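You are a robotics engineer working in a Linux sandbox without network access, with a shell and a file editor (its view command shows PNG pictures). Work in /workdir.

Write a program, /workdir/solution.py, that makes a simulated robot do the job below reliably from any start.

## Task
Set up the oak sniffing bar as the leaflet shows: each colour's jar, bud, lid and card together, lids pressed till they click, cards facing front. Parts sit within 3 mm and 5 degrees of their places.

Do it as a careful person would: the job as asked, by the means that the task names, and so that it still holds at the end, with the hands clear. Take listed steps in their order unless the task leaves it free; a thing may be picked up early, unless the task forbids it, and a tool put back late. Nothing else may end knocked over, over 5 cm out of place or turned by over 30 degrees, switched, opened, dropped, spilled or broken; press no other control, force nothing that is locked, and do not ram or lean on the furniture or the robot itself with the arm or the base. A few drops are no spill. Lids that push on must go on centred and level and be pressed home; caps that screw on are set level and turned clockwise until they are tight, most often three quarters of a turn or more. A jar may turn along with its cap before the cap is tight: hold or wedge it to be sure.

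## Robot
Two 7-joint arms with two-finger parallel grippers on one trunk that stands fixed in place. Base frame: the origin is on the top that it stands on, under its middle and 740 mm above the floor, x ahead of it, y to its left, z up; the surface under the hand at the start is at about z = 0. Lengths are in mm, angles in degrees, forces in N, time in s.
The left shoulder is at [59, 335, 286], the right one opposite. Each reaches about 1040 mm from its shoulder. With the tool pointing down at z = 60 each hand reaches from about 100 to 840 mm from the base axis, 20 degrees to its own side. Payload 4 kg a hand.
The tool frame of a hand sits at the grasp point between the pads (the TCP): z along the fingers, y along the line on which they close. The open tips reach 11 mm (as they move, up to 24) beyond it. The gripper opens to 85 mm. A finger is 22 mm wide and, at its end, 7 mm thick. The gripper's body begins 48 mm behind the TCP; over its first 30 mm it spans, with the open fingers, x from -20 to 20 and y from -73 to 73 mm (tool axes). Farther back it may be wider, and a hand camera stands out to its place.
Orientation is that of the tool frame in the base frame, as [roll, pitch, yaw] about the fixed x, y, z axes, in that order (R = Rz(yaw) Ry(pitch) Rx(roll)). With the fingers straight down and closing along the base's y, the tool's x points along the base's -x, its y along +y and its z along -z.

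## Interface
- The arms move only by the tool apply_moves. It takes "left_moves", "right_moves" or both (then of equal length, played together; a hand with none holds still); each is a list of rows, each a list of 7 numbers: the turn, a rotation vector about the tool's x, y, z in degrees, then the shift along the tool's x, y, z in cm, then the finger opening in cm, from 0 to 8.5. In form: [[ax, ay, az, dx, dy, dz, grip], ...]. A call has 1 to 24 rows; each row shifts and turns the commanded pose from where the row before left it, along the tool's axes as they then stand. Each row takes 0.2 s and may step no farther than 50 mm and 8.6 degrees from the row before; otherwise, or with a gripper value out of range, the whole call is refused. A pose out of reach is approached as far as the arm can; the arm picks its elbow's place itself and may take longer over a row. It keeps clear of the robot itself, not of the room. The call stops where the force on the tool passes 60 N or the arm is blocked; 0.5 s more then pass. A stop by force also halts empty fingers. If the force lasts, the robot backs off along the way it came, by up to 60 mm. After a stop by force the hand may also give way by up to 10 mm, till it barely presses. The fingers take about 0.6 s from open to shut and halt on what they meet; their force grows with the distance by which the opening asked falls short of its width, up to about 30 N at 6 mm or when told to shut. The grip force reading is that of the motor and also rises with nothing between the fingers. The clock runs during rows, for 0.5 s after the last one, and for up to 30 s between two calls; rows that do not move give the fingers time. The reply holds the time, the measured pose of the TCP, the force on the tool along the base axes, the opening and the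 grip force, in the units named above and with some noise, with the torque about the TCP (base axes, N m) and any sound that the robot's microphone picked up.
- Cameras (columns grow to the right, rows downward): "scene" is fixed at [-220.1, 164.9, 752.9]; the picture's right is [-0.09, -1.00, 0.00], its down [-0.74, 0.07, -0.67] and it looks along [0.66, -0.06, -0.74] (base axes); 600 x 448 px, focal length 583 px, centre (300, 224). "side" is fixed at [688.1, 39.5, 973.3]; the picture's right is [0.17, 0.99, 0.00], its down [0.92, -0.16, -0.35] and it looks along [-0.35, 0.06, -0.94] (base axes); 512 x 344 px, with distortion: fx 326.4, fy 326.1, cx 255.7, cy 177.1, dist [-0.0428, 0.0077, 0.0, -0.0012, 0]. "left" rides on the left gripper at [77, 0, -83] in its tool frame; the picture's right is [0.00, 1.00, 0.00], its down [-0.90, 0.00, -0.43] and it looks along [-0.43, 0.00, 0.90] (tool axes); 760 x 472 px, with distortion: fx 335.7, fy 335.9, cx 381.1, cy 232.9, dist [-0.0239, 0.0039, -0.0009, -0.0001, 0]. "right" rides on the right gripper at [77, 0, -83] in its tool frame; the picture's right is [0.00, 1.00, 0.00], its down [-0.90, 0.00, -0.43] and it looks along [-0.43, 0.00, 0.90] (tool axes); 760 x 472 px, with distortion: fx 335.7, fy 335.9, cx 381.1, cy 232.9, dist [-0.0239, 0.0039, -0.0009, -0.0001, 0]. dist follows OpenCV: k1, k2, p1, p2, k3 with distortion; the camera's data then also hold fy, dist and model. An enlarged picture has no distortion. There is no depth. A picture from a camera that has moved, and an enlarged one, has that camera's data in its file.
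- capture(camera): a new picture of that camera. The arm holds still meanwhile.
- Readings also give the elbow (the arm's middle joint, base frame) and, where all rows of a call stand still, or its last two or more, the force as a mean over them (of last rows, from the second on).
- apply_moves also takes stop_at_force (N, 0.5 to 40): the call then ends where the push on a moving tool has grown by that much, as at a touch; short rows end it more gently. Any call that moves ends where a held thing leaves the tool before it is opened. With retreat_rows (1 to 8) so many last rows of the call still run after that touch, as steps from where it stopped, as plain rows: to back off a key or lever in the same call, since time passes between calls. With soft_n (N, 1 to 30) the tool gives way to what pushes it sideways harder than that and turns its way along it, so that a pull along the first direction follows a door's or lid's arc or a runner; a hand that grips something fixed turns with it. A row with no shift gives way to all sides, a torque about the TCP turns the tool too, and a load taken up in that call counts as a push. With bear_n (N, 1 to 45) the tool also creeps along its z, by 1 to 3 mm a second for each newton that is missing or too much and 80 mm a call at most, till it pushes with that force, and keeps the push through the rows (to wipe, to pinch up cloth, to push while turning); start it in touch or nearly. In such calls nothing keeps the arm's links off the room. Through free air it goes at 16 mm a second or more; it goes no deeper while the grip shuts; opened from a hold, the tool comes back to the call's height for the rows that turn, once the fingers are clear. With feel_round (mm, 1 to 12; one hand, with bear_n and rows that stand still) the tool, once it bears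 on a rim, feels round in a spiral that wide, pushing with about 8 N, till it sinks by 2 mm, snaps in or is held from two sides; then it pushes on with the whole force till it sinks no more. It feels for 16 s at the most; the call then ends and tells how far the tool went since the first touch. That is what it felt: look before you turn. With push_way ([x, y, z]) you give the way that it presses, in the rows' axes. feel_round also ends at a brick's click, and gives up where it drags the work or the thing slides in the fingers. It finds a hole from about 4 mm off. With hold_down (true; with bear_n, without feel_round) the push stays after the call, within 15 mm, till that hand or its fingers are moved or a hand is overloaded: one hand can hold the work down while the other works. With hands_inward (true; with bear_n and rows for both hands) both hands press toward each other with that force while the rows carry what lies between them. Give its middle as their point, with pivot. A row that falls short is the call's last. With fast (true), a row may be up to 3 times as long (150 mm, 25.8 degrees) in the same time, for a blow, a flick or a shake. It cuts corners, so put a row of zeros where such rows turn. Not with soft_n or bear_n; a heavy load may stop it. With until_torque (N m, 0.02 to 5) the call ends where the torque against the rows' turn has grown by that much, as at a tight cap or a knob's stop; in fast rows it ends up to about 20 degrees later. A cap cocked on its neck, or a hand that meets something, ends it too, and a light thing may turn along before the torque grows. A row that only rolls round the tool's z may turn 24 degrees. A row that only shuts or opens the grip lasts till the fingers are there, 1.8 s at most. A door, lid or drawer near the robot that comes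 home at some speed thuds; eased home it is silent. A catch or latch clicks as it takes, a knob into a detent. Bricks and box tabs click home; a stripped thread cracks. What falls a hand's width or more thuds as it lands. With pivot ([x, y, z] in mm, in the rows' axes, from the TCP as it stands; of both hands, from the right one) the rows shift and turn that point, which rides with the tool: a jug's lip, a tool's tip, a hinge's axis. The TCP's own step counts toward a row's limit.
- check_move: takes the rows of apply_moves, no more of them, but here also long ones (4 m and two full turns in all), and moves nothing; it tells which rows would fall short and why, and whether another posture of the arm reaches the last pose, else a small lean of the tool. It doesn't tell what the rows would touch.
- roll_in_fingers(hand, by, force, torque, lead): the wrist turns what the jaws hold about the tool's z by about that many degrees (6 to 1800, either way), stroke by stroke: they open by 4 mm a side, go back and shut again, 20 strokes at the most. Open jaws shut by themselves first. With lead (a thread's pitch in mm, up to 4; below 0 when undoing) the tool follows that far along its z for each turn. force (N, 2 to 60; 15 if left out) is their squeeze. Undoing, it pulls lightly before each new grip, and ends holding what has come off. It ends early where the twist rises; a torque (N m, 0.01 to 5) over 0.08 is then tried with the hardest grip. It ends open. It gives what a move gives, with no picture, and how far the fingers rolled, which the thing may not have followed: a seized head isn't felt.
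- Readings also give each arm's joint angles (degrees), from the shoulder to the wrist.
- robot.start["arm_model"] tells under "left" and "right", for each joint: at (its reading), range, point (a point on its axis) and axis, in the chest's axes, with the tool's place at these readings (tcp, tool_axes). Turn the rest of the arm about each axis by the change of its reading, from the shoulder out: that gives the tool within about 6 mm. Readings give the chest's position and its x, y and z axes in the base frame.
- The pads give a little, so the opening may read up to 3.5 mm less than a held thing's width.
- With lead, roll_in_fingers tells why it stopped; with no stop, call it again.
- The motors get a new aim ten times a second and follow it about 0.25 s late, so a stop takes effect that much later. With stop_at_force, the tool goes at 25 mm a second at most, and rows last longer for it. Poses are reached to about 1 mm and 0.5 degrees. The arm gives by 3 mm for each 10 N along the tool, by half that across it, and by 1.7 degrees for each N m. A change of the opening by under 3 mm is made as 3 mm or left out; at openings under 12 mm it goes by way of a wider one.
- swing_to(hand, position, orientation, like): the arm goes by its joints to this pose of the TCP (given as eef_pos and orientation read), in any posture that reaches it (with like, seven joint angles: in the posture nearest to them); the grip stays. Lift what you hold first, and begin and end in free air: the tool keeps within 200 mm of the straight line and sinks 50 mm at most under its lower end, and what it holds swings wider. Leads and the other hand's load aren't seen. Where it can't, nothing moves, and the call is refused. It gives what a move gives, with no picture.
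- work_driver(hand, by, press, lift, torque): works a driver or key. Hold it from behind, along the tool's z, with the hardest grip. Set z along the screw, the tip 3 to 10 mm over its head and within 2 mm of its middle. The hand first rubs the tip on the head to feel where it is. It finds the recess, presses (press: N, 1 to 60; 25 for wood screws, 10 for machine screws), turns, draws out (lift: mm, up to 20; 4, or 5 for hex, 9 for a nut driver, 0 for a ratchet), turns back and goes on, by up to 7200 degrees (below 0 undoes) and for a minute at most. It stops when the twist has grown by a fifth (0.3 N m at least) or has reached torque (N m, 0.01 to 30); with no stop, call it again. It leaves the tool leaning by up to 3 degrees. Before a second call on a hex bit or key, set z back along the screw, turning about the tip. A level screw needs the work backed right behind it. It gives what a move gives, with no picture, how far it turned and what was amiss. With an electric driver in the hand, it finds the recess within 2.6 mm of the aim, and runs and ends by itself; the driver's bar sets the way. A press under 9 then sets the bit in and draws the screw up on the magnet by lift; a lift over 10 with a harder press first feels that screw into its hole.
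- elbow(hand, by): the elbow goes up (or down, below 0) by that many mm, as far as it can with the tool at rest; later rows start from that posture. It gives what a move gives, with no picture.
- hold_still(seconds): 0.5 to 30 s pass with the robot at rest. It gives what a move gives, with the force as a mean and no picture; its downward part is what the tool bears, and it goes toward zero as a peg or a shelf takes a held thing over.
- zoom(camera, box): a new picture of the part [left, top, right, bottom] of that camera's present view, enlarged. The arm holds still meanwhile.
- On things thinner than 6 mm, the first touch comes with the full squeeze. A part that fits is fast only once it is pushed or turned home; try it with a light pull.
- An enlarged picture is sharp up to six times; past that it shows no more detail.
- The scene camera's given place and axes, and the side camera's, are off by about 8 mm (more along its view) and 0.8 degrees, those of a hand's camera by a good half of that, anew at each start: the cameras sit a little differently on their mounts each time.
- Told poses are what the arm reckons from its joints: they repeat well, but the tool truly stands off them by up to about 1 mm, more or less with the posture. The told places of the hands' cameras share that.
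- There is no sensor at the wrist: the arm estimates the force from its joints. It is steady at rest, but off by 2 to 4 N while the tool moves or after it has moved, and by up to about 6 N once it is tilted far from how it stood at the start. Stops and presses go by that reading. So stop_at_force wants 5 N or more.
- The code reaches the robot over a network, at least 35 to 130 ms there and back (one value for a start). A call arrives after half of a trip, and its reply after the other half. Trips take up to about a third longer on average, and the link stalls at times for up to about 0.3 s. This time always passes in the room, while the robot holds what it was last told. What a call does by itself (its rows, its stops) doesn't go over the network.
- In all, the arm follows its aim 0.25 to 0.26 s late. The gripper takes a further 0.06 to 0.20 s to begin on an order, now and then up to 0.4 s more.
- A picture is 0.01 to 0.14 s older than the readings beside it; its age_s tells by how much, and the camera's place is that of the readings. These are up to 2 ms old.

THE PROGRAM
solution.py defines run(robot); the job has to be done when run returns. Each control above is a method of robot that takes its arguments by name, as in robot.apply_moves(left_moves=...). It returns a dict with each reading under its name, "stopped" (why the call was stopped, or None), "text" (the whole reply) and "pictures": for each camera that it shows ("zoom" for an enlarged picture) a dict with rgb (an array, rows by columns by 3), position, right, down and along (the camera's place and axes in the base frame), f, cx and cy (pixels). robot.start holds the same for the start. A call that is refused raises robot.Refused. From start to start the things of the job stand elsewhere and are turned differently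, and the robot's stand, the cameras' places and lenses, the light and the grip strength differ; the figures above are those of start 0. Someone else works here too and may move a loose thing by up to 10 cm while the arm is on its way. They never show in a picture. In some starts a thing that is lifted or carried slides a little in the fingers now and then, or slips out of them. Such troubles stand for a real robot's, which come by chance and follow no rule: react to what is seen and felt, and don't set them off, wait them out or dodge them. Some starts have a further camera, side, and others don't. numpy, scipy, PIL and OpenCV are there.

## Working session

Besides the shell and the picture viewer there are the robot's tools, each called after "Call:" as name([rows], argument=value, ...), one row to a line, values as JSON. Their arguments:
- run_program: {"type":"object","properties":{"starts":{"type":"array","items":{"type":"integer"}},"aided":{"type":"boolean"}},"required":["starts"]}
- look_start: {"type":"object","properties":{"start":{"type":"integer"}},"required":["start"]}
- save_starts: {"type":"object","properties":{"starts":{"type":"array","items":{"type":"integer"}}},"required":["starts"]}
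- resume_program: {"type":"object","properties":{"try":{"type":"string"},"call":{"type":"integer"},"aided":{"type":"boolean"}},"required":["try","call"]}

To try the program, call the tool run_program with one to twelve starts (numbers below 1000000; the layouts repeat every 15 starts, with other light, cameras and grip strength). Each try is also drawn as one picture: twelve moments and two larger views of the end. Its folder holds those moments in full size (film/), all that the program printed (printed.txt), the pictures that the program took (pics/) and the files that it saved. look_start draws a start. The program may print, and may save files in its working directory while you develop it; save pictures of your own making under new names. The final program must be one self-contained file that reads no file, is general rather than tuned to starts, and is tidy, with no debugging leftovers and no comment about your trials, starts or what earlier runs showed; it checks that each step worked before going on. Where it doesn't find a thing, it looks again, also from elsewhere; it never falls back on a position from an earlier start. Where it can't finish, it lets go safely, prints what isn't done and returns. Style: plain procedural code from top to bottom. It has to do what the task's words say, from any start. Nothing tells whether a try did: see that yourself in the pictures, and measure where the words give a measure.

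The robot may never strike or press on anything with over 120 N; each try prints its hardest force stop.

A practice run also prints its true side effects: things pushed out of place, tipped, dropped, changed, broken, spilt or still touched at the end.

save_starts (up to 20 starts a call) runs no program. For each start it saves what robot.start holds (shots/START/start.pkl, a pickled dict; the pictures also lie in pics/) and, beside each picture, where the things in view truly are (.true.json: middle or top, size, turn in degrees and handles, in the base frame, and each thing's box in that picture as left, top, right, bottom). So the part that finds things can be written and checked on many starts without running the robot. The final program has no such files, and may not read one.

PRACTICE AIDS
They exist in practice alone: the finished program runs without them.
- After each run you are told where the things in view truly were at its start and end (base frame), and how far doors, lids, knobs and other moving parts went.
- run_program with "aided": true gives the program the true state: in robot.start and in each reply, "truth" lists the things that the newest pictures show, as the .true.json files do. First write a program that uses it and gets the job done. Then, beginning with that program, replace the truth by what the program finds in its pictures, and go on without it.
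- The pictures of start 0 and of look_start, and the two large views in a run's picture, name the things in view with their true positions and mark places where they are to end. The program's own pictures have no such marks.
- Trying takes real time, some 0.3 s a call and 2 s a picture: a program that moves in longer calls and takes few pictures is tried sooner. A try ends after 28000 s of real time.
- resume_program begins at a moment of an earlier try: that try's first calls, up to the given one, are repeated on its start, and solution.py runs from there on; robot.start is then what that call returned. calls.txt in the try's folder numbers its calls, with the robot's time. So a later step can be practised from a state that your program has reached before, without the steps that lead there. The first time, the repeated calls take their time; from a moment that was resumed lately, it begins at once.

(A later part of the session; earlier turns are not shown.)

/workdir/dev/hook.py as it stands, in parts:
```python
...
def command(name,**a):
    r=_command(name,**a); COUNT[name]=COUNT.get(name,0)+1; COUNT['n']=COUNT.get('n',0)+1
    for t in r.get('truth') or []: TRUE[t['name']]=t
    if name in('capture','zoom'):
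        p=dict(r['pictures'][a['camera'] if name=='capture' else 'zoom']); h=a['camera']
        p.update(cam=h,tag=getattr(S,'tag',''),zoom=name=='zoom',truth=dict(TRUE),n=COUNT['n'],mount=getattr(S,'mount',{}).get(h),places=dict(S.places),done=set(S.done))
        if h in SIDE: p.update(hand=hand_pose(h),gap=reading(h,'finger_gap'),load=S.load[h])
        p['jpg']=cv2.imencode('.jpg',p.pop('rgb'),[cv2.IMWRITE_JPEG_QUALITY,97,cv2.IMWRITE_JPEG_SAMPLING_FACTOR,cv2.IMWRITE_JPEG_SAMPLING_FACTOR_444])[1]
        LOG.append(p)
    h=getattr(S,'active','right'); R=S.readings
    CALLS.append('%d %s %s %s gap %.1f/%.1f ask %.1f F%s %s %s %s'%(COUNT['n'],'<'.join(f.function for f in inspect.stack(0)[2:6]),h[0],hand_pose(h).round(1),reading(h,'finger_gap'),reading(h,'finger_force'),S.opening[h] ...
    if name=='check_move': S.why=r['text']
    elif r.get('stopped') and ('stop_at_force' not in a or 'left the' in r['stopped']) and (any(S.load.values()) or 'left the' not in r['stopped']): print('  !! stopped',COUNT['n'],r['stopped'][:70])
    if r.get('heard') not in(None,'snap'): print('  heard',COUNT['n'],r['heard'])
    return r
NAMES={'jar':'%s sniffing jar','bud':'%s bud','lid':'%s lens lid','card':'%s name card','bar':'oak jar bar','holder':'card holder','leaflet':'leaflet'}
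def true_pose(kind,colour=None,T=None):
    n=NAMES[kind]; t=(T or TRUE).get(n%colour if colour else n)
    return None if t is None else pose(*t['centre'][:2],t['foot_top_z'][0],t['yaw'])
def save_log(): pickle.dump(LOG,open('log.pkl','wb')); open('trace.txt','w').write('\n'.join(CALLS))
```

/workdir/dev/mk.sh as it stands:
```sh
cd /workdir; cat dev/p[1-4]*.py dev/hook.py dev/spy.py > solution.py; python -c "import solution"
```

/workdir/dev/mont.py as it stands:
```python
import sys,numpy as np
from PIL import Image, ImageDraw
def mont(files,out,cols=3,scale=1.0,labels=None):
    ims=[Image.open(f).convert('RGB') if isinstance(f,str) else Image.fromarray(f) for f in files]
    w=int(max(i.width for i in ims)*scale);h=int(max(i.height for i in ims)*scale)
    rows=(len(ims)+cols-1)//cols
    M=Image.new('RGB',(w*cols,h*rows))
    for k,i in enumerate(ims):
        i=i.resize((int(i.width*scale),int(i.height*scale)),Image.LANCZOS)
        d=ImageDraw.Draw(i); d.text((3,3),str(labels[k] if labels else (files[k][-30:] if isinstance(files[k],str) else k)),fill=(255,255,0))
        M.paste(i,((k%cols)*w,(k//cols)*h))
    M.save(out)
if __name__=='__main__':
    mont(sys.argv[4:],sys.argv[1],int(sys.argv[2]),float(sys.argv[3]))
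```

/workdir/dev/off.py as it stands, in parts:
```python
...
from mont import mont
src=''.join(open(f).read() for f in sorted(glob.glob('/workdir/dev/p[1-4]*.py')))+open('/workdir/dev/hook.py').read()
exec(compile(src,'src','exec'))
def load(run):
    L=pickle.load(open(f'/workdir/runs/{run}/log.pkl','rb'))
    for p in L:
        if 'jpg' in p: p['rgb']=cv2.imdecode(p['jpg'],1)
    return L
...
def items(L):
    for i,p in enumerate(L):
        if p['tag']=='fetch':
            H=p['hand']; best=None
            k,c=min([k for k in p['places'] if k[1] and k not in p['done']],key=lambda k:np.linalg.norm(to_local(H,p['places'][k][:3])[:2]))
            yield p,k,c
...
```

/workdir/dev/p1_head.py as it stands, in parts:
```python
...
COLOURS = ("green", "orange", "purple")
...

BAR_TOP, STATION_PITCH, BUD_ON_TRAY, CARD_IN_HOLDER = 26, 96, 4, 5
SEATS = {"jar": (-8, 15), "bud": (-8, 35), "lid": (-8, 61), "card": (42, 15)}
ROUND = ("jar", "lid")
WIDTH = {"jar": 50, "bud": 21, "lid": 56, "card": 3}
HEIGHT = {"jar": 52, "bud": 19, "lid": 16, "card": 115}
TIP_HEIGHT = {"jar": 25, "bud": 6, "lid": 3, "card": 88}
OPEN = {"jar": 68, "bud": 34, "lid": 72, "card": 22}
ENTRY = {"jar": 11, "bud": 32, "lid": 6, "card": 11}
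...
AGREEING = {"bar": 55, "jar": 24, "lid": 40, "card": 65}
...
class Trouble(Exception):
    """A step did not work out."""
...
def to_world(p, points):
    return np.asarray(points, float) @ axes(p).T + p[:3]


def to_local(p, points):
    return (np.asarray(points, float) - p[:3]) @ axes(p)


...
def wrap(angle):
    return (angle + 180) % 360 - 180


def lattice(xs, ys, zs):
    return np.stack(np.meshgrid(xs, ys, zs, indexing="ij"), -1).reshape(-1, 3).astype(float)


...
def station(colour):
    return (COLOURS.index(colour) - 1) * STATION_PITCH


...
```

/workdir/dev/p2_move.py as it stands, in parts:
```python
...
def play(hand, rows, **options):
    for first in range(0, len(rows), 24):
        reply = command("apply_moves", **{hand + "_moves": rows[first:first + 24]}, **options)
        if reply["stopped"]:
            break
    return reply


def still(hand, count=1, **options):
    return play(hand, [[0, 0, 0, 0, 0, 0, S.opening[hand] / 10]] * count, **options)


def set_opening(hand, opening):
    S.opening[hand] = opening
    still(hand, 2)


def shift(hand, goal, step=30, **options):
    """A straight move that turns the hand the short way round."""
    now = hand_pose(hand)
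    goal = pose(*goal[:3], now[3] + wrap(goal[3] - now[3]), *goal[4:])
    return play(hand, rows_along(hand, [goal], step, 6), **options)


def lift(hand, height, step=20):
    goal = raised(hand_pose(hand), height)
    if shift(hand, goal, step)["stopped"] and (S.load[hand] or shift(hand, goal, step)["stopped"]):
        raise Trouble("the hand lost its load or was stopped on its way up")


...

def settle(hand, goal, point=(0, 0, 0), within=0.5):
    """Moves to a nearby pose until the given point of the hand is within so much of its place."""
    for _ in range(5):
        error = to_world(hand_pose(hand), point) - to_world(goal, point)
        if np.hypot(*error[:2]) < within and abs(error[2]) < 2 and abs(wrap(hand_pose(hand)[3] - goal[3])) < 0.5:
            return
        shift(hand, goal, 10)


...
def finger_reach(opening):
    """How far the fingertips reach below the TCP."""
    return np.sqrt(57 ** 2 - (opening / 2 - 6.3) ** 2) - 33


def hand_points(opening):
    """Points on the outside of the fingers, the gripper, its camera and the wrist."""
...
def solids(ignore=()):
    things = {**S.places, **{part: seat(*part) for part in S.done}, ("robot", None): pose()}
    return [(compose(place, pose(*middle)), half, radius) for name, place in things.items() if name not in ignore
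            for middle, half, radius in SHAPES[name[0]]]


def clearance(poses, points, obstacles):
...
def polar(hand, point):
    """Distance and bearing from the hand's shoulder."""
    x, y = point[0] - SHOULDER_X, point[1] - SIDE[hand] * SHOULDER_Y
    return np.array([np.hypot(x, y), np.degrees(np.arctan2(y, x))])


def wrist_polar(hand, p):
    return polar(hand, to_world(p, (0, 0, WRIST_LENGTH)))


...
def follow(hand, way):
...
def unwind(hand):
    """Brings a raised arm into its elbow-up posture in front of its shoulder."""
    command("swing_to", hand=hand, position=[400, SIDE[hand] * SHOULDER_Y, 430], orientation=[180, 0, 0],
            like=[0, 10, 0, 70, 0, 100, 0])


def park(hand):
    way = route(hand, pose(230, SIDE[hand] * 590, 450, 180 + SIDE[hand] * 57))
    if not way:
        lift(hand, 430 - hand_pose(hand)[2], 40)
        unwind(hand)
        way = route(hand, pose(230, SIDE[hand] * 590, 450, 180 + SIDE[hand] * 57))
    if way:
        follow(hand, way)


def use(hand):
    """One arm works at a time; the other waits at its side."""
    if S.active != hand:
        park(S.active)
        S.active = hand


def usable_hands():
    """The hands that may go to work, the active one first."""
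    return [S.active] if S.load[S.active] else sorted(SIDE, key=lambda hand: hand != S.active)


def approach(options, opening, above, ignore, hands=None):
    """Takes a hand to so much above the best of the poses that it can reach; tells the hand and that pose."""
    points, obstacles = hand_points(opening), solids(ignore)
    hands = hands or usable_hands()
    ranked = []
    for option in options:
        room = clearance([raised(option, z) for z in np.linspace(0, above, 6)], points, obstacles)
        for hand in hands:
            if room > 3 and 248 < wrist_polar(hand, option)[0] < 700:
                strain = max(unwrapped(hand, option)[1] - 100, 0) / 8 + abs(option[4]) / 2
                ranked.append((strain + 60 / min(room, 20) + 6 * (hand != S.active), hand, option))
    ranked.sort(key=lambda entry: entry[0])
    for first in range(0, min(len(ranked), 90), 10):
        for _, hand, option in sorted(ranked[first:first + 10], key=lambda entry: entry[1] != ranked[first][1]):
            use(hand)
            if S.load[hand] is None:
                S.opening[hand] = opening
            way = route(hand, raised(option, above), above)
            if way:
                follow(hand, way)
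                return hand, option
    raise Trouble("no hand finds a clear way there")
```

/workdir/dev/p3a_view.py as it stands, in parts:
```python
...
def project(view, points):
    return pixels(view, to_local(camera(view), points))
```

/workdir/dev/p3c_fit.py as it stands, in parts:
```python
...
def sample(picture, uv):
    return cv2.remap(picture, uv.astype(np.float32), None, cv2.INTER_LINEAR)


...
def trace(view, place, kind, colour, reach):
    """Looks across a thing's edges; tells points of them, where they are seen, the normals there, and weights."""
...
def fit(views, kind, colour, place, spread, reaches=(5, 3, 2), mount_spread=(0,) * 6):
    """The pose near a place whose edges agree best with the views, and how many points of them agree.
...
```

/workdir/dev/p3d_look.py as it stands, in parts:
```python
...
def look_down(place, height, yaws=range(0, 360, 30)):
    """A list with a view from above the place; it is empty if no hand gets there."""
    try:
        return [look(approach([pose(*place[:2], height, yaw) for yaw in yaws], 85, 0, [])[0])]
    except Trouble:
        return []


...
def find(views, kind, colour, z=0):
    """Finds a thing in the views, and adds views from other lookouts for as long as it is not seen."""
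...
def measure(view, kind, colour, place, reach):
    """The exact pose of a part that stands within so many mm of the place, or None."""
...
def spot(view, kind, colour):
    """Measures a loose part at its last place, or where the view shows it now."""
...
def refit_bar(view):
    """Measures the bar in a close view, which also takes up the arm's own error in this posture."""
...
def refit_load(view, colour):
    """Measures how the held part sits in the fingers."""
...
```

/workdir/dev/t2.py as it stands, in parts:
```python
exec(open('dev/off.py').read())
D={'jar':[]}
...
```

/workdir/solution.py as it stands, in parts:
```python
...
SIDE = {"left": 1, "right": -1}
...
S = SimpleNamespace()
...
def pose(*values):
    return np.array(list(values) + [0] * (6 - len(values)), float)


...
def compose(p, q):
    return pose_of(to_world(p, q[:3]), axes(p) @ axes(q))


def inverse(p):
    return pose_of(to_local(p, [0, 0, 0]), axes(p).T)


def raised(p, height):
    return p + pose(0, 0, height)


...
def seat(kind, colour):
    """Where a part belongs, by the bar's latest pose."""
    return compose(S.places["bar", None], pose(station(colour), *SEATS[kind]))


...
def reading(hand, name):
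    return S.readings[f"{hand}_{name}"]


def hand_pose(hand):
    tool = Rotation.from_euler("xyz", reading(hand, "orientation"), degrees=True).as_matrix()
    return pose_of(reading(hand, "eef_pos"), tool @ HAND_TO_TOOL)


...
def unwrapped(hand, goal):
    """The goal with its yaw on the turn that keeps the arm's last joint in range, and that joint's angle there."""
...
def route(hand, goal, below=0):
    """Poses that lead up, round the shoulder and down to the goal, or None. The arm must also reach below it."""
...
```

```bash
cd /workdir && ls runs/031_start0; sed -n 135,245p runs/031_start0/calls.txt | cut -c1-200 | awk 'NR<22 || NR>95'; sed -n 1035,1075p runs/031_start0/calls.txt | cut -c1-160 | head -20; cat dev/stub.py | head -60
```

```text
calls.txt
film
film.png
log.pkl
pics
printed.txt
solution.py
135 213.3 s apply_moves
136 214.1 s apply_moves
137 215.0 s apply_moves
138 215.8 s apply_moves
139 215.9 s capture
140 216.8 s apply_moves
141 217.6 s apply_moves
142 220.4 s apply_moves
143 222.3 s apply_moves
144 223.5 s apply_moves
145 223.7 s check_move
146 223.8 s check_move
147 223.9 s check_move
148 224.0 s check_move
149 224.1 s check_move
150 224.2 s check_move
151 224.6 s check_move
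152 224.7 s check_move
153 224.8 s check_move
154 225.0 s check_move
155 225.1 s check_move
230 234.6 s check_move
231 234.7 s check_move
232 234.8 s check_move
233 234.9 s check_move
234 235.1 s check_move
235 235.2 s check_move
236 235.3 s check_move
237 235.4 s check_move
238 235.5 s check_move
239 235.8 s check_move
240 235.9 s check_move
241 236.0 s check_move
242 239.0 s apply_moves
243 240.0 s apply_moves
244 242.4 s apply_moves
245 243.8 s apply_moves
1035 675.6 s capture
1036 675.8 s check_move
1037 675.9 s check_move
1038 676.0 s check_move
1039 676.1 s check_move
1040 676.2 s check_move
1041 681.7 s apply_moves
1042 682.9 s apply_moves
1043 683.0 s capture
1044 683.2 s check_move
1045 688.0 s apply_moves
1046 688.1 s capture
1047 688.3 s check_move
1048 693.7 s apply_moves
1049 695.0 s apply_moves
1050 695.1 s capture
1051 695.3 s check_move
1052 700.1 s apply_moves
1053 700.2 s check_move
1054 705.6 s apply_moves
LAST={}
def watch():
    for n,t in TRUE.items():
        o=LAST.get(n); held=[l[0] for l in S.load.values() if l]
        if o and (np.linalg.norm(np.subtract(o['centre'],t['centre']))>3.5 or abs(wrap(o['yaw']-t['yaw']))>6) and n!=getattr(S,'cur',''):
            print('  MOVED',COUNT['n'],n,o['centre'],o['yaw'],'->',t['centre'],t['yaw'],t['tilt'])
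        LAST[n]=t
def look(hand):
    import inspect
    S.tag=inspect.stack()[1].function; command('capture',camera=hand); watch(); return SimpleNamespace(hand=hand)
def know():
    for k in('bar','holder','leaflet'):
        if true_pose(k) is not None: S.places[k,None]=true_pose(k)
    for k in SEATS:
        for c in COLOURS:
            if true_pose(k,c) is not None and (k,c) not in S.done: S.places[k,c]=true_pose(k,c)
def survey():
    for h in sorted(SIDE,key=lambda h:h==S.active):
        s=SIDE[h]
        for p in (pose(260,s*170,430,180-s*10),pose(450,s*170,430,0)):
            if travel(h,p): look(h)
            else: print('survey fails',h,p,S.why[:100])
    know()
def calibrate(h):
    bar=S.places['bar',None]
    for z,x,turns in((320,0,(-90,90)),(140,0,(120,0,-120))):
        p=compose(bar,pose(x,-25,z))
        for t in turns:
            p[3]=180+polar(h,p)[1]+t
            if travel(h,p): look(h)
            else: print('cal fails',h,p)
def spot(v,k,c):
    p=true_pose(k,c); o=S.places[k,c]
    if np.linalg.norm((p-o)[:3])>3: print('  SPOT moved',k,c,o,p,TRUE[NAMES[k]%c]['tilt'],'hand',hand_pose(v.hand))
    if k in ROUND: p[3]=o[3]
    S.cur=NAMES[k]%c
    return p
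def refit_bar(v): S.places['bar',None]=true_pose('bar')
def refit_load(v,k,c):
    t=TRUE[NAMES[k]%c]; h=v.hand; g=S.load[h][1]; H=hand_pose(h)
    d=to_local(H,t['centre'])-to_world(g,[0,0,HEIGHT[k]/2])
    if np.abs(d).max()>2.2 or t['tilt']>2:
        print('  SLID',COUNT['n'],k,c,d,'tilt',t['tilt'],'gap',reading(h,'finger_gap')); S.load[h]=k,g+pose(*d)
def placed(v,k,c):
    t=TRUE[NAMES[k]%c]; s=seat(k,c)
    d=to_local(s,t['centre'])-[0,0,HEIGHT[k]/2]; S.cur=''
    if k not in ROUND or abs(d).max()>2: print(k,c[0],d.round(0).astype(int),'y%d'%(wrap(2*(t['yaw']-s[3]))/2),'t%d'%t['tilt'],v.hand[0],COUNT['n'])
_run=run
def run(robot):
    for t in robot.start.get('truth',[]): TRUE[t['name']]=t
    try: _run(robot)
    finally:
        save_log(); print(COUNT,S.readings['clock'])
```

```bash
cd /workdir && python - <<'EOF'
exec(open('dev/off.py').read())
L=pickle.load(open('runs/031_start0/log.pkl','rb'))
p=[p for p in L if p['n']<=144][-1]
print(p['n'],p['hand'],p['cam'],p['done'])
open('/tmp/state.txt','w').write(repr({k:v.round(1).tolist() for k,v in p['places'].items()}))
print(open('/tmp/state.txt').read())
EOF
cat > dev/x5.py <<EOF

def run(robot):
    S.robot,S.readings,S.clicks=robot,robot.start,0
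    S.opening={'left':0,'right':85}; S.load=dict.fromkeys(SIDE); S.done={('jar','green'),('jar','orange')}; S.active=h='left'; S.mount=dict.fromkeys(SIDE,pose())
    S.places={k:np.array(v) for k,v in $(cat /tmp/state.txt).items()}
    o=S.places.pop(('jar','purple')); S.load[h]='jar',compose(inverse(raised(hand_pose(h),-40)),o)
    print(hand_pose(h),reading(h,'joint angles'),reading(h,'elbow'))
    for turn in range(0,360,45):
        g=compose(seat('jar','purple')+pose(0,0,0,turn),inverse(S.load[h][1])); S.why=''
        w=route(h,raised(g,56),56); print(g.round(0),unwrapped(h,g)[1].round(),bool(w),S.why[:420].replace('\n',' '))
EOF
cat dev/p[1-4]*.py dev/hook.py dev/x5.py > solution.py
```

```text
139 [399.9 335.8  88.9  29.8   0.1  -0.1] left {('jar', 'orange'), ('jar', 'green')}
{('bar', None): [428.0, 77.6, 0.1, -153.2, -0.0, -0.0], ('leaflet', None): [572.7, -139.2, 0.0, 219.8, 0.0, 0.0], ('card', 'green'): [246.7, -126.5, 5.0, 236.8, 0.0, 0.0], ('card', 'orange'): [275.8, -144.7, 5.0, 233.8, 0.0, 0.0], ('card', 'purple'): [216.3, -104.2, 5.0, 236.2, 0.0, 0.0], ('holder', None): [246.3, -125.2, 0.0, 237.4, 0.0, 0.0], ('lid', 'green'): [659.8, 173.8, 0.0, 0.0, 0.0, 0.0], ('lid', 'orange'): [514.0, 365.3, 0.0, 0.0, 0.0, 0.0], ('lid', 'purple'): [742.6, 212.7, 0.0, 0.0, 0.0, 0.0], ('jar', 'purple'): [399.5, 335.6, 0.0, 0.0, 0.0, 0.0], ('bud', 'green'): [125.9, 28.2, 4.0, 154.0, 0.0, 0.0], ('bud', 'orange'): [168.4, 115.1, 4.0, 154.2, 0.0, 0.0], ('bud', 'purple'): [145.4, 71.2, 4.0, 157.9, 0.0, 0.0]}
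```

Call:
resume_program(try="031_start0", call=144)

```text
start 0: the program ran to its end; ended at 228 s after 32 calls; force stops 0; side effects: sb jar purple is still touched; picture: runs/056_start0/film.png
truly, at the start (base frame, mm): oak jar bar middle [427.0, 78.0, 14.0], turned -153.0 degrees; green sniffing jar middle [426.0, 439.0, 26.0], turned -171.0 degrees; green bud middle [125.0, 28.0, 14.0], turned -36.0 degrees; green name card middle [247.0, -126.0, 63.0], turned -124.0 degrees; orange sniffing jar middle [540.0, 270.0, 26.0], turned -126.0 degrees; orange bud middle [167.0, 114.0, 14.0], turned -22.0 degrees; orange name card middle [279.0, -147.0, 63.0], turned -124.0 degrees; purple sniffing jar middle [398.0, 336.0, 26.0], turned -161.0 degrees; purple bud middle [146.0, 71.0, 14.0], turned -8.0 degrees; purple name card middle [216.0, -105.0, 63.0], turned -124.0 degrees; green lens lid middle [660.0, 173.0, 8.0], turned -133.0 degrees; orange lens lid middle [514.0, 365.0, 8.0], turned -129.0 degrees; purple lens lid middle [743.0, 212.0, 8.0], turned -165.0 degrees; leaflet middle [572.0, -139.0, 133.0], turned -139.0 degrees; card holder middle [246.0, -125.0, 13.0], turned -124.0 degrees; sample tray middle [146.0, 71.0, 4.0], turned -116.0 degrees
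truly, at the end (base frame, mm): oak jar bar middle [427.0, 78.0, 14.0], turned -153.0 degrees; green sniffing jar middle [509.0, 129.0, 41.0], turned -157.0 degrees; green bud middle [125.0, 28.0, 14.0], turned -36.0 degrees; green name card middle [247.0, -126.0, 63.0], turned -124.0 degrees; orange sniffing jar middle [424.0, 85.0, 41.0], turned -173.0 degrees; orange bud middle [167.0, 114.0, 14.0], turned -22.0 degrees; orange name card middle [279.0, -147.0, 63.0], turned -124.0 degrees; purple sniffing jar middle [398.0, 336.0, 66.0], turned -161.0 degrees; purple bud middle [146.0, 71.0, 14.0], turned -8.0 degrees; purple name card middle [216.0, -105.0, 63.0], turned -124.0 degrees; green lens lid middle [660.0, 173.0, 8.0], turned -133.0 degrees; orange lens lid middle [514.0, 365.0, 8.0], turned -129.0 degrees; purple lens lid middle [743.0, 212.0, 8.0], turned -165.0 degrees; sample tray middle [146.0, 71.0, 4.0], turned -116.0 degrees
[399.  336.4  85.3  29.8  -0.2   0.3] [127.5, -61.4, 93.9, 125.9, 68.3, 71.1, 81.5] [293.0, 612.9, 493.0]
[ 340.   41.   60. -123.   -0.    0.] 172.0 False left hand would fall short: row 8, 9 (row 8: joint 1 at its end (1 is at the shoulder); short by 32.0 mm and 0.0 degrees; another posture of the arm reaches the last pose)
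[340.  42.  60. -78.  -0.   0.] 143.0 False left hand would fall short: row 8, 9 (row 8: joint 1 at its end (1 is at the shoulder); short by 42.0 mm and 0.0 degrees; another posture of the arm reaches the last pose)
[339.  42.  60. -33.  -0.   0.] 98.0 False left hand would fall short: row 8, 9 (row 8: joint 1 at its end (1 is at the shoulder); short by 42.0 mm and 0.0 degrees; another posture of the arm reaches the last pose)
[338.  42.  60.  12.  -0.   0.] 53.0 False left hand would fall short: row 8, 9 (row 8: joint 1 at its end (1 is at the shoulder); short by 39.0 mm and 0.0 degrees; another posture of the arm reaches the last pose)
[338.  42.  60.  57.  -0.   0.] 8.0 False left hand would fall short: row 8, 9 (row 8: joint 1 at its end (1 is at the shoulder); short by 33.0 mm and 1.0 degrees; another posture of the arm reaches the last pose)
[338.  41.  60. 102.  -0.   0.] 37.0 False left hand would fall short: row 8, 9 (row 8: joint 1 at its end (1 is at the shoulder); short by 43.0 mm and 1.0 degrees; another posture of the arm reaches the last pose)
[338.  41.  60. 147.  -0.   0.] 82.0 False left hand would fall short: row 8, 9 (row 8: joint 1 at its end (1 is at the shoulder); short by 43.0 mm and 0.0 degrees; another posture of the arm reaches the last pose)
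[ 339.   41.   60. -168.   -0.    0.] 127.0 False left hand would fall short: row 8, 9 (row 8: joint 1 at its end (1 is at the shoulder); short by 32.0 mm and 0.0 degrees; another posture of the arm reaches the last pose)
```

```bash
cd /workdir && mkdir -p dev/old && cp dev/p*.py dev/old/ && python - <<'EOF'
import re
def sub(f,a,b):
    s=open(f).read(); assert s.count(a)==1,(f,a,s.count(a)); open(f,'w').write(s.replace(a,b))
f='dev/p1_head.py'
sub(f,'TIP_HEIGHT = {"jar": 25, "bud": 6,','TIP_HEIGHT = {"jar": 25, "bud": 3,')
sub(f,'OPEN = {"jar": 68, "bud": 34, "lid": 72, "card": 22}','OPEN = {"jar": 68, "bud": 31, "lid": 72, "card": 22}')
sub(f,'WIDTH = {"jar": 50, "bud": 21,','WIDTH = {"jar": 50, "bud": 13,')
sub(f,'BAR_TOP, STATION_PITCH, BUD_ON_TRAY, CARD_IN_HOLDER = 26, 96, 4, 5','BAR_TOP, STATION_PITCH, TRAY_FLOOR, TRAY_RIM, CARD_IN_HOLDER = 26, 96, 4, 8, 5\nBUD_SHOULDER = 15.8')
f='dev/p2_move.py'
sub(f,'''def set_opening(hand, opening):
    S.opening[hand] = opening
    still(hand, 2)
''','''def set_opening(hand, *openings):
    """Moves the fingers to each of the openings in turn."""
    S.opening[hand] = openings[-1]
    play(hand, [[0, 0, 0, 0, 0, 0, opening / 10] for opening in np.repeat(openings, 2).tolist()])
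''')
sub(f,'''def still(hand, count=1, **options):
    return play(hand, [[0, 0, 0, 0, 0, 0, S.opening[hand] / 10]] * count, **options)


''','')
sub(f,'''def settle(hand, goal, point=(0, 0, 0), within=0.5):
    """Moves to a nearby pose until the given point of the hand is within so much of its place."""
    for _ in range(5):
        error = to_world(hand_pose(hand), point) - to_world(goal, point)
        if np.hypot(*error[:2]) < within and abs(error[2]) < 2 and abs(wrap(hand_pose(hand)[3] - goal[3])) < 0.5:
''','''def settle(hand, goal, point=(0, 0, 0), across=0.5, up=2):
    """Moves to a nearby pose until the given point of the hand is within so much of its place."""
    for _ in range(5):
        error = to_world(hand_pose(hand), point) - to_world(goal, point)
        if np.hypot(*error[:2]) < across and abs(error[2]) < up and abs(wrap(hand_pose(hand)[3] - goal[3])) < 0.5:
''')
sub(f,'''    """Brings a raised arm into its elbow-up posture in front of its shoulder."""
''','''    """Raises an arm and brings it into its elbow-up posture in front of its shoulder."""
    lift(hand, 430 - hand_pose(hand)[2], 40)
''')
sub(f,'''    way = route(hand, pose(230, SIDE[hand] * 590, 450, 180 + SIDE[hand] * 57))
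    if not way:
        lift(hand, 430 - hand_pose(hand)[2], 40)
        unwind(hand)
        way = route(hand, pose(230, SIDE[hand] * 590, 450, 180 + SIDE[hand] * 57))
''','''    goal = pose(230, SIDE[hand] * 590, 450, 180 + SIDE[hand] * 57)
    way = route(hand, goal)
    if not way:
        unwind(hand)
        way = route(hand, goal)
''')
s=open(f).read()
s=s[:s.index('def approach(')]+'''def choices(options, opening, above, ignore, hands):
    """Pairs of a hand and one of the poses, the roomiest and easiest first."""
    points, obstacles, ranked = hand_points(opening), solids(ignore), []
    for option in options:
        room = clearance([raised(option, z) for z in np.linspace(0, above, 6)], points, obstacles)
        for hand in hands:
            if room > 3 and 248 < wrist_polar(hand, option)[0] < 700:
                strain = max(unwrapped(hand, option)[1] - 100, 0) / 8 + abs(option[4]) / 2
                ranked.append((strain + 60 / min(room, 20) + 6 * (hand != S.active), hand, option))
    return [entry[1:] for entry in sorted(ranked, key=lambda entry: entry[0])]


def approach(options, opening, above, ignore, hands=None):
    """Takes a hand to so much above the best of the poses that it can reach; tells the hand and that pose."""
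    hands = hands or usable_hands()
    for count in (8, 24, 90):
        best = choices(options, opening, above, ignore, hands)[:count]
        for hand, option in sorted(best, key=lambda choice: choice[0] != best[0][0]):
            use(hand)
            if S.load[hand] is None:
                S.opening[hand] = opening
            way = route(hand, raised(option, above), above)
            if way:
                follow(hand, way)
                return hand, option
        if best:
            unwind(S.active)
    raise Trouble("no hand finds a clear way there")


'''
open(f,'w').write(s)
f='dev/p3d_look.py'
sub(f,'BUD_ON_TRAY','TRAY_FLOOR')
s=open(f).read()
s+='''
def holds_bud(view, colour):
    """Tells a bud in its jar from the jar's smooth floor by its rough surface."""
    grid = np.arange(-24, 24, 0.4)
    points = lattice(grid, grid, [14]).reshape(len(grid), len(grid), 3)
    patch = np.log(sample(view.soft, project(view, to_world(seat("bud", colour), points))).sum(2) + 0.05)
    roughness = np.abs(cv2.GaussianBlur(patch, (0, 0), 1.5) - cv2.GaussianBlur(patch, (0, 0), 5))
    return np.median(roughness[np.hypot(points[..., 0] / 13, points[..., 1] / 8) < 1]) > 0.018


def stands_upright(view, colour):
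    """Tells whether a card in its slot leans so little that its middle is well within its place."""
    slot = seat("card", colour)
    guesses = [compose(slot, pose(0, 0, 0, 0, 0, lean)) for lean in range(-5, 6)]
    guess = max(guesses, key=lambda place: trace(view, place, "card", colour, 4)[3].sum())
    place, agreeing = fit([view], "card", colour, guess, (1, 1, 0, 1, 0, 2), (6, 4, 3, 2))
    S.dbg2 = place, agreeing
    return agreeing >= AGREEING["card"] and abs(place[5] + 0.5) < 2 and abs(wrap(place[3] - slot[3])) < 1.5


def find_again(kind, colour, last):
    """Looks for a part in its seat, then round the place where it was last, then all over the table."""
    if kind in ROUND:
        for view in look_down(seat(kind, colour), 170):
            place = measure(view, kind, colour, seat(kind, colour), 12)
            if place is not None:
                S.places[kind, colour] = place
                return
    if kind == "card":
        views = look_down(compose(S.places["holder", None], pose(0, -70)), 230, S.places["holder", None][3] + np.array([90, 70, 110, 50, 130]))
        find(views, kind, colour, CARD_IN_HOLDER)
    else:
        find(look_down(last, 260), kind, colour)


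'''
open(f,'w').write(s)
EOF
cat > dev/p4_steps.py <<'EOF'
# ---------------------------------------------------------------- taking a part

def tips_below(opening, pitch):
    """How far the lowest corner of the fingertips lies below the TCP."""
    return finger_reach(opening) * np.cos(np.radians(pitch)) + 11 * abs(np.sin(np.radians(pitch)))


def grasps(kind, place):
    """Hand poses that hold a thing standing at this place."""
    turns = range(0, 360, 15) if kind in ROUND else (0, 180)
    tips = [pose(0, 0, max(TIP_HEIGHT[kind], 2.5 + 11 * abs(np.sin(np.radians(pitch)))), turn, pitch)
            for pitch in (0, 10, 20, 30, -10) for turn in turns]
    return [compose(compose(place, tip), pose(0, 0, finger_reach(WIDTH[kind]))) for tip in tips]


def holds(hand, kind):
    """Whether the fingers bear on a part; a bud is held too lightly for that to be felt on the way."""
    return kind == "bud" or abs(reading(hand, "finger_gap") - WIDTH[kind]) < 3 and reading(hand, "finger_force") > 0.3


def check_hold(hand):
    if not holds(hand, S.load[hand][0]):
        raise Trouble("it has slipped out of the fingers")


def reach_for(kind, colour):
    """Brings an open hand right over a part, and follows it if it was moved; tells the hand and its pose for the grip."""
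    part = kind, colour
    ignore = [(kind, other) for other in COLOURS] if kind == "card" else [part]
    for _ in range(5):
        place = S.places[part]
        hands = [hand for hand in usable_hands() if polar(hand, seat(*part))[0] > 255]
        hand, goal = approach(grasps(kind, place), OPEN[kind], 90, ignore, hands)
        grasp = compose(inverse(goal), place)
        for _ in range(2):
            S.places[part] = spot(look(hand), kind, colour)
            if np.linalg.norm((S.places[part] - place)[:3]) > 12 or abs(wrap(S.places[part][3] - place[3])) > 20:
                break
            goal = compose(S.places[part], inverse(grasp))
            settle(hand, raised(goal, HEIGHT[kind] - TIP_HEIGHT[kind] + 16))
        else:
            return hand, goal
    raise Trouble("it does not stay in its place")


def feel_ground(hand, goal):
    """Lowers the open fingers on both sides of a bud until they touch; tells the height of what it lies on."""
    lower(hand, goal[2] - 14, 6, 3)
    ground = hand_pose(hand)[2] - tips_below(S.opening[hand], goal[4])
    return ground + TRAY_FLOOR - TRAY_RIM if abs(ground - TRAY_RIM) < 2 else ground


def pinch(hand, ground):
    """Lines a bud up without squeezing it, then takes it by its sloping shoulders, a little tighter each time."""
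    goal = hand_pose(hand)
    shift(hand, raised(goal, 4.5), 4)
    set_opening(hand, 28, 24.8, 27.2, 24, 27.2, 23.2, 26.4, 22.4, 26)
    goal[2] = ground + BUD_SHOULDER - abs(goal[4]) / 12 + tips_below(WIDTH["bud"], goal[4])
    settle(hand, goal, across=1, up=0.3)
    for opening in np.arange(14.75, 11.3, -0.125):
        set_opening(hand, opening + 3.2, opening)
        if reading(hand, "finger_force") > 1.15:
            return
    raise Trouble("the grip missed")


def fetch(kind, colour):
    """Picks a part up; tells with which hand."""
    hand, goal = reach_for(kind, colour)
    place = S.places[kind, colour]
    if kind == "bud":
        ground = feel_ground(hand, goal)
        if ground > place[2] + 7:
            raise Trouble("the fingers met something")
        if abs(ground - place[2]) > 2:
            place[2] = ground
            lift(hand, 30)
            hand, goal = reach_for(kind, colour)
            place, ground = S.places[kind, colour], feel_ground(hand, goal)
        place[2] = ground
        pinch(hand, ground)
    else:
        if lower(hand, goal[2], 8) > 3:
            raise Trouble("the fingers met something")
        set_opening(hand, 0)
        if not holds(hand, kind):
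            raise Trouble("the grip missed")
    grasp = compose(inverse(hand_pose(hand)), place)
    if kind == "bud":
        grasp[1], grasp[3] = 0, 180 * round(grasp[3] / 180)
    S.origin, S.load[hand] = S.places.pop((kind, colour)), (kind, grasp)
    lift(hand, 40)
    check_hold(hand)
    return hand


# ---------------------------------------------------------------- setting a part in

def aim(hand, kind, colour, height):
    """Brings the held part to so much above its seat, by pictures that show both; tells the hand's pose at the seat."""
    for _ in range(5):
        check_hold(hand)
        view = look(hand)
        refit_bar(view)
        if kind != "bud":
            refit_load(view, colour)
        now, target = compose(hand_pose(hand), S.load[hand][1]), seat(kind, colour)
        if kind in ROUND:
            target[3] = now[3]
        elif kind == "bud":
            target[3] += 180 * round(wrap(now[3] - target[3]) / 180)
        goal = compose(target, inverse(S.load[hand][1]))
        error = raised(target, height) - now
        if np.hypot(*error[:2]) < 0.6 and abs(error[2]) < 3 and abs(wrap(error[3])) < 0.5:
            break
        settle(hand, raised(goal, height), S.load[hand][1][:3], 0.4)
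    return goal


def insert(hand, kind, colour):
    """Carries the held part to its seat and lowers it in, a bud to just above the floor; tells the hand's pose there."""
    turns = range(0, 360, 15) if kind in ROUND else (0, 180) if kind == "bud" else (0,)
    options = [compose(seat(kind, colour) + pose(0, 0, 0, turn), inverse(S.load[hand][1])) for turn in turns]
    approach(options, WIDTH[kind], ENTRY[kind] + 45, [(other, colour) for other in SEATS], [hand])
    for _ in range(5):
        goal = aim(hand, kind, colour, ENTRY[kind] + 8)
        if lower(hand, goal[2] + (1.8 if kind == "bud" else -4), 8, 3) < 7:
            check_hold(hand)
            return raised(goal, hand_pose(hand)[2] - goal[2])
        lift(hand, 10)
    raise Trouble("it does not go in")


def stand(hand, colour, grip):
    """Lets go of a card with a slight lean against the back of its slot, and takes it anew if it tips over."""
    slot = seat("card", colour)
    leaning = compose(compose(slot, pose(0, 0, 0, 0, 0, -1)), compose(inverse(slot), grip))
    S.load[hand] = None
    for _ in range(15):
        set_opening(hand, 0)
        if not holds(hand, "card"):
            raise Trouble("it is not in its slot")
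        shift(hand, raised(leaning, 3), 3)
        shift(hand, leaning, 1.5)
        set_opening(hand, 1.9, 1.9, 30)
        if stands_upright(look(hand), colour):
            return
        shift(hand, grip, 3)
    raise Trouble("it does not stay upright")


def put(hand, kind, colour):
    grip = insert(hand, kind, colour)
    S.load[hand], S.places[kind, colour] = None, seat(kind, colour)
    if kind == "card":
        S.done.add((kind, colour))
        stand(hand, colour, raised(grip, 0.2))
    elif kind == "bud":
        set_opening(hand, S.opening[hand] + 3.8, S.opening[hand] + 0.7)
    else:
        set_opening(hand, OPEN[kind])
    lift(hand, 60)


def sits(view, kind, colour):
    """Tells whether a jar or a lid is in the middle of its seat."""
    place = measure(view, kind, colour, seat(kind, colour), 12)
    if place is None:
        raise Trouble("it is not seen in its seat")
    S.places[kind, colour] = place
    return np.hypot(*to_local(seat(kind, colour), place[:3])[:2]) < 2.3


def press(colour):
    """Presses a lid down with both fingertips, harder each time, until it clicks."""
    options = [seat("lid", colour) + pose(0, 0, 16 + finger_reach(38), turn) for turn in range(0, 360, 15)]
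    hand, goal = approach(options, 38, 30, [(other, colour) for other in SEATS])
    refit_bar(look(hand))
    goal[:2] = seat("lid", colour)[:2]
    settle(hand, raised(goal, 8))
    if 1 < lower(hand, goal[2] - 3, 6, 2) < 6.5:
        for force in (15, 25, 35, 45):
            if S.clicks == 0:
                play(hand, [[0, 0, 0, 0, 0, 0, 3.8]] * 5, bear_n=force)
    lift(hand, 50)
    if S.clicks == 0:
        raise Trouble("it does not click")


# ---------------------------------------------------------------- the job

def set_up(kind, colour):
    """Brings a part from where it is into its seat, and checks it there."""
    if (kind, colour) not in S.places:
        find_again(kind, colour, hand_pose(S.active))
    hand = fetch(kind, colour)
    S.clicks = 0
    put(hand, kind, colour)
    view = look(hand)
    refit_bar(view)
    if kind == "bud" and not holds_bud(view, colour):
        raise Trouble("it is not seen in its jar")
    if kind in ROUND and not sits(view, kind, colour):
        return
    if kind == "lid":
        press(colour)
    del S.places[kind, colour]
    S.done.add((kind, colour))


def free_hand():
    """Sets down what the hand still holds where it was taken from, opens the fingers and rises."""
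    hand = S.active
    if S.load[hand] and holds(hand, S.load[hand][0]):
        kind, grasp = S.load[hand]
        goal = compose(S.origin, inverse(grasp))
        approach([goal], WIDTH[kind], 40, [("holder", None), *[("card", colour) for colour in COLOURS]], [hand])
        settle(hand, raised(goal, 25))
        lower(hand, goal[2] + 4.5 * (kind == "bud"), 6, 3)
    if S.opening[hand] < 12 or S.load[hand]:
        set_opening(hand, min(reading(hand, "finger_gap") + 18, 85))
    S.load[hand] = None
    lift(hand, 60)


def attempt(step, *arguments):
    """Takes a step; after a trouble it frees the hand. Tells whether the step went through."""
    try:
        step(*arguments)
        return True
    except Trouble as trouble:
        note(step.__name__, *arguments, trouble)
        S.trouble = str(trouble)
    try:
        free_hand()
    except Trouble as trouble:
        note("free", trouble)
    return False


def straighten(colour):
    """Looks at a card in its slot, and stands it upright again if it has tipped over."""
    hand, grip = approach(grasps("card", seat("card", colour)), 30, 45, [("card", colour)])
    grasp = compose(inverse(grip), seat("card", colour))
    view = look(hand)
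    refit_bar(view)
    if not stands_upright(view, colour):
        S.upright = set()
        grip = compose(seat("card", colour), inverse(grasp))
        settle(hand, raised(grip, 35))
        if lower(hand, grip[2], 8) > 3:
            raise Trouble("the fingers met something")
        stand(hand, colour, grip)
        lift(hand, 60)
    S.upright.add(colour)


def due(kind, colour):
    """Whether a part is still to be set up and what it rests in or covers is there."""
    needs = {"bud": "jar", "lid": "bud"}
    return (kind, colour) not in S.done and (kind not in needs or (needs[kind], colour) in S.done)


def run(robot):
    S.robot, S.readings, S.active, S.clicks, S.trouble = robot, robot.start, "right", 0, None
    S.opening, S.load, S.mount = dict.fromkeys(SIDE, 85), dict.fromkeys(SIDE), dict.fromkeys(SIDE, pose())
    S.places, S.done, S.upright = {}, set(), set()
    if attempt(survey) or attempt(survey):
        for kind in SEATS:
            for colour in np.repeat(COLOURS, 3).tolist() * 2:
                if due(kind, colour) and not attempt(set_up, kind, colour):
                    S.places.pop((kind, colour), None)
        for colour in COLOURS * 5:
            if ("card", colour) in S.done and colour not in S.upright:
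                attempt(straighten, colour)
    attempt(park, S.active)
    for kind in SEATS:
        for colour in COLOURS:
            if (kind, colour) not in S.done or kind == "card" and colour not in S.upright:
                print(f"Not done: the {colour} {kind} (last trouble: {S.trouble})")
EOF
python - <<'EOF'
def sub(f,a,b):
    s=open(f).read(); assert s.count(a)==1,(f,a,s.count(a)); open(f,'w').write(s.replace(a,b))
sub('/workdir/dev/p3d_look.py','''def survey():
''','''def survey():
    for hand in SIDE:
        lift(hand, 430 - hand_pose(hand)[2], 40)
    for hand in SIDE:
        unwind(hand)
''')
sub('/workdir/dev/hook.py',"'%d %s %s %s gap %.1f/%.1f ask %.1f F%s %s %s %s'%(","'%d %s %s %s gap %.1f/%.1f ask %.1f F%s q%s %s %s %s'%(")
sub('/workdir/dev/hook.py',"reading(h,'ft_force'),","reading(h,'ft_force'),[int(q) for q in reading(h,'joint angles')],")
EOF
cat > dev/spy.py <<'EOF'


import inspect
OUT=[]
def say(*a): OUT.append(' '.join(str(x) for x in a))
def note(*a): print('TROUBLE',COUNT['n'],*a); say('TROUBLE',COUNT['n'],*a)
def tr(k,c): return TRUE.get(NAMES[k]%c if c else NAMES[k])
def off(k,c):
    t=tr(k,c)
    if not t or true_pose('bar') is None: return None
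    s=compose(true_pose('bar'),pose(station(c),*SEATS[k])); d=to_local(s,t['centre'])-[0,0,HEIGHT[k]/2]
    return d,wrap(2*(t['yaw']-s[3]))/2,t['tilt']
def fmt(o): return '?' if o is None else '%.0f,%.0f,%.0f y%d t%d'%(*o[0],o[1],o[2])
LAST={}
def watch():
    for n,t in TRUE.items():
        o=LAST.get(n)
        if o and (np.linalg.norm(np.subtract(o['centre'],t['centre']))>3.5 or abs(wrap(o['yaw']-t['yaw']))>6) and n!=getattr(S,'cur',''):
            print('  MOVED',COUNT['n'],n,'by %.0f'%np.linalg.norm(np.subtract(o['centre'],t['centre'])),'z%d t%d'%(t['centre'][2],t['tilt']))
        LAST[n]=t
_look=look
def look(hand):
    S.tag=inspect.stack()[1].function; v=_look(hand); watch(); return v
_survey=survey
def survey():
    _survey()
    for (k,c),p in S.places.items():
        t=true_pose(k,c)
        if t is not None and (np.linalg.norm((p-t)[:2])>9 or k in('bar','card') and abs(wrap(p[3]-t[3]))>5): print('  survey',k,c,(p-t)[:4].round(0))
    say('survey pictures',COUNT['capture'])
_unwind=unwind
def unwind(hand):
    if inspect.stack()[1].function!='survey': print('  unwind',COUNT['n'],inspect.stack()[2].function,hand)
    _unwind(hand)
_pinch=pinch
def pinch(hand,g):
    try: _pinch(hand,g)
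    finally: S.info='g%.1f a%.1f f%.1f p%d'%(g,S.opening[hand],reading(hand,'finger_force'),hand_pose(hand)[4])
_fetch=fetch
def fetch(k,c):
    S.info=''; S.cur=''; h=_fetch(k,c); S.cur=NAMES[k]%c; say('fetched',k,c,h,COUNT['n']); return h
_lower=lower
def lower(hand,z,force,step=4):
    r=_lower(hand,z,force,step)
    if inspect.stack()[1].function=='insert':
        say('entry',COUNT['n'],S.load[hand][0],round(r,1))
        if S.load[hand][0]=='bud': S.info+=' e%.1f f%.1f'%(r,reading(hand,'finger_force'))
        if r>=7: print('  blocked',COUNT['n'],S.load[hand][0],round(r,1))
    return r
_sits=sits
def sits(v,k,c):
    r=None
    try:
        r=_sits(v,k,c); return r
    finally:
        o=off(k,c)
        if not r or o and abs(o[0]).max()>2.3: print(k,c[0],fmt(o),COUNT['n'],'' if r else 'REDO')
_holds_bud=holds_bud
def holds_bud(v,c):
    r=_holds_bud(v,c); print('bud',c[0],fmt(off('bud',c)),S.info,'' if r else 'NOT SEEN'); return r
_su=stands_upright
CARDS=[]
def stands_upright(v,c):
    r=_su(v,c); o=off('card',c); p,n=S.dbg2; who=inspect.stack()[1].function
    say('card',c,who,COUNT['n'],r,'lean %.2f yaw %.1f n %d'%(-p[5],wrap(p[3]-seat('card',c)[3]),n),fmt(o))
    CARDS.append((c[0] if who=='stand' else c[0].upper())+('%.1f'%-p[5] if r else '-'))
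    if o and r!=(o[2]<3): print('  CARD?',OUT[-1])
    return r
_run=run
def run(robot):
    for t in robot.start.get('truth',[]): TRUE[t['name']]=t
    try: _run(robot)
    finally:
        save_log(); open('said.txt','w').write('\n'.join(OUT)); print(*CARDS); print(COUNT['n'],S.readings['clock'])
EOF
sh dev/mk.sh
```

```text
(no output)
```

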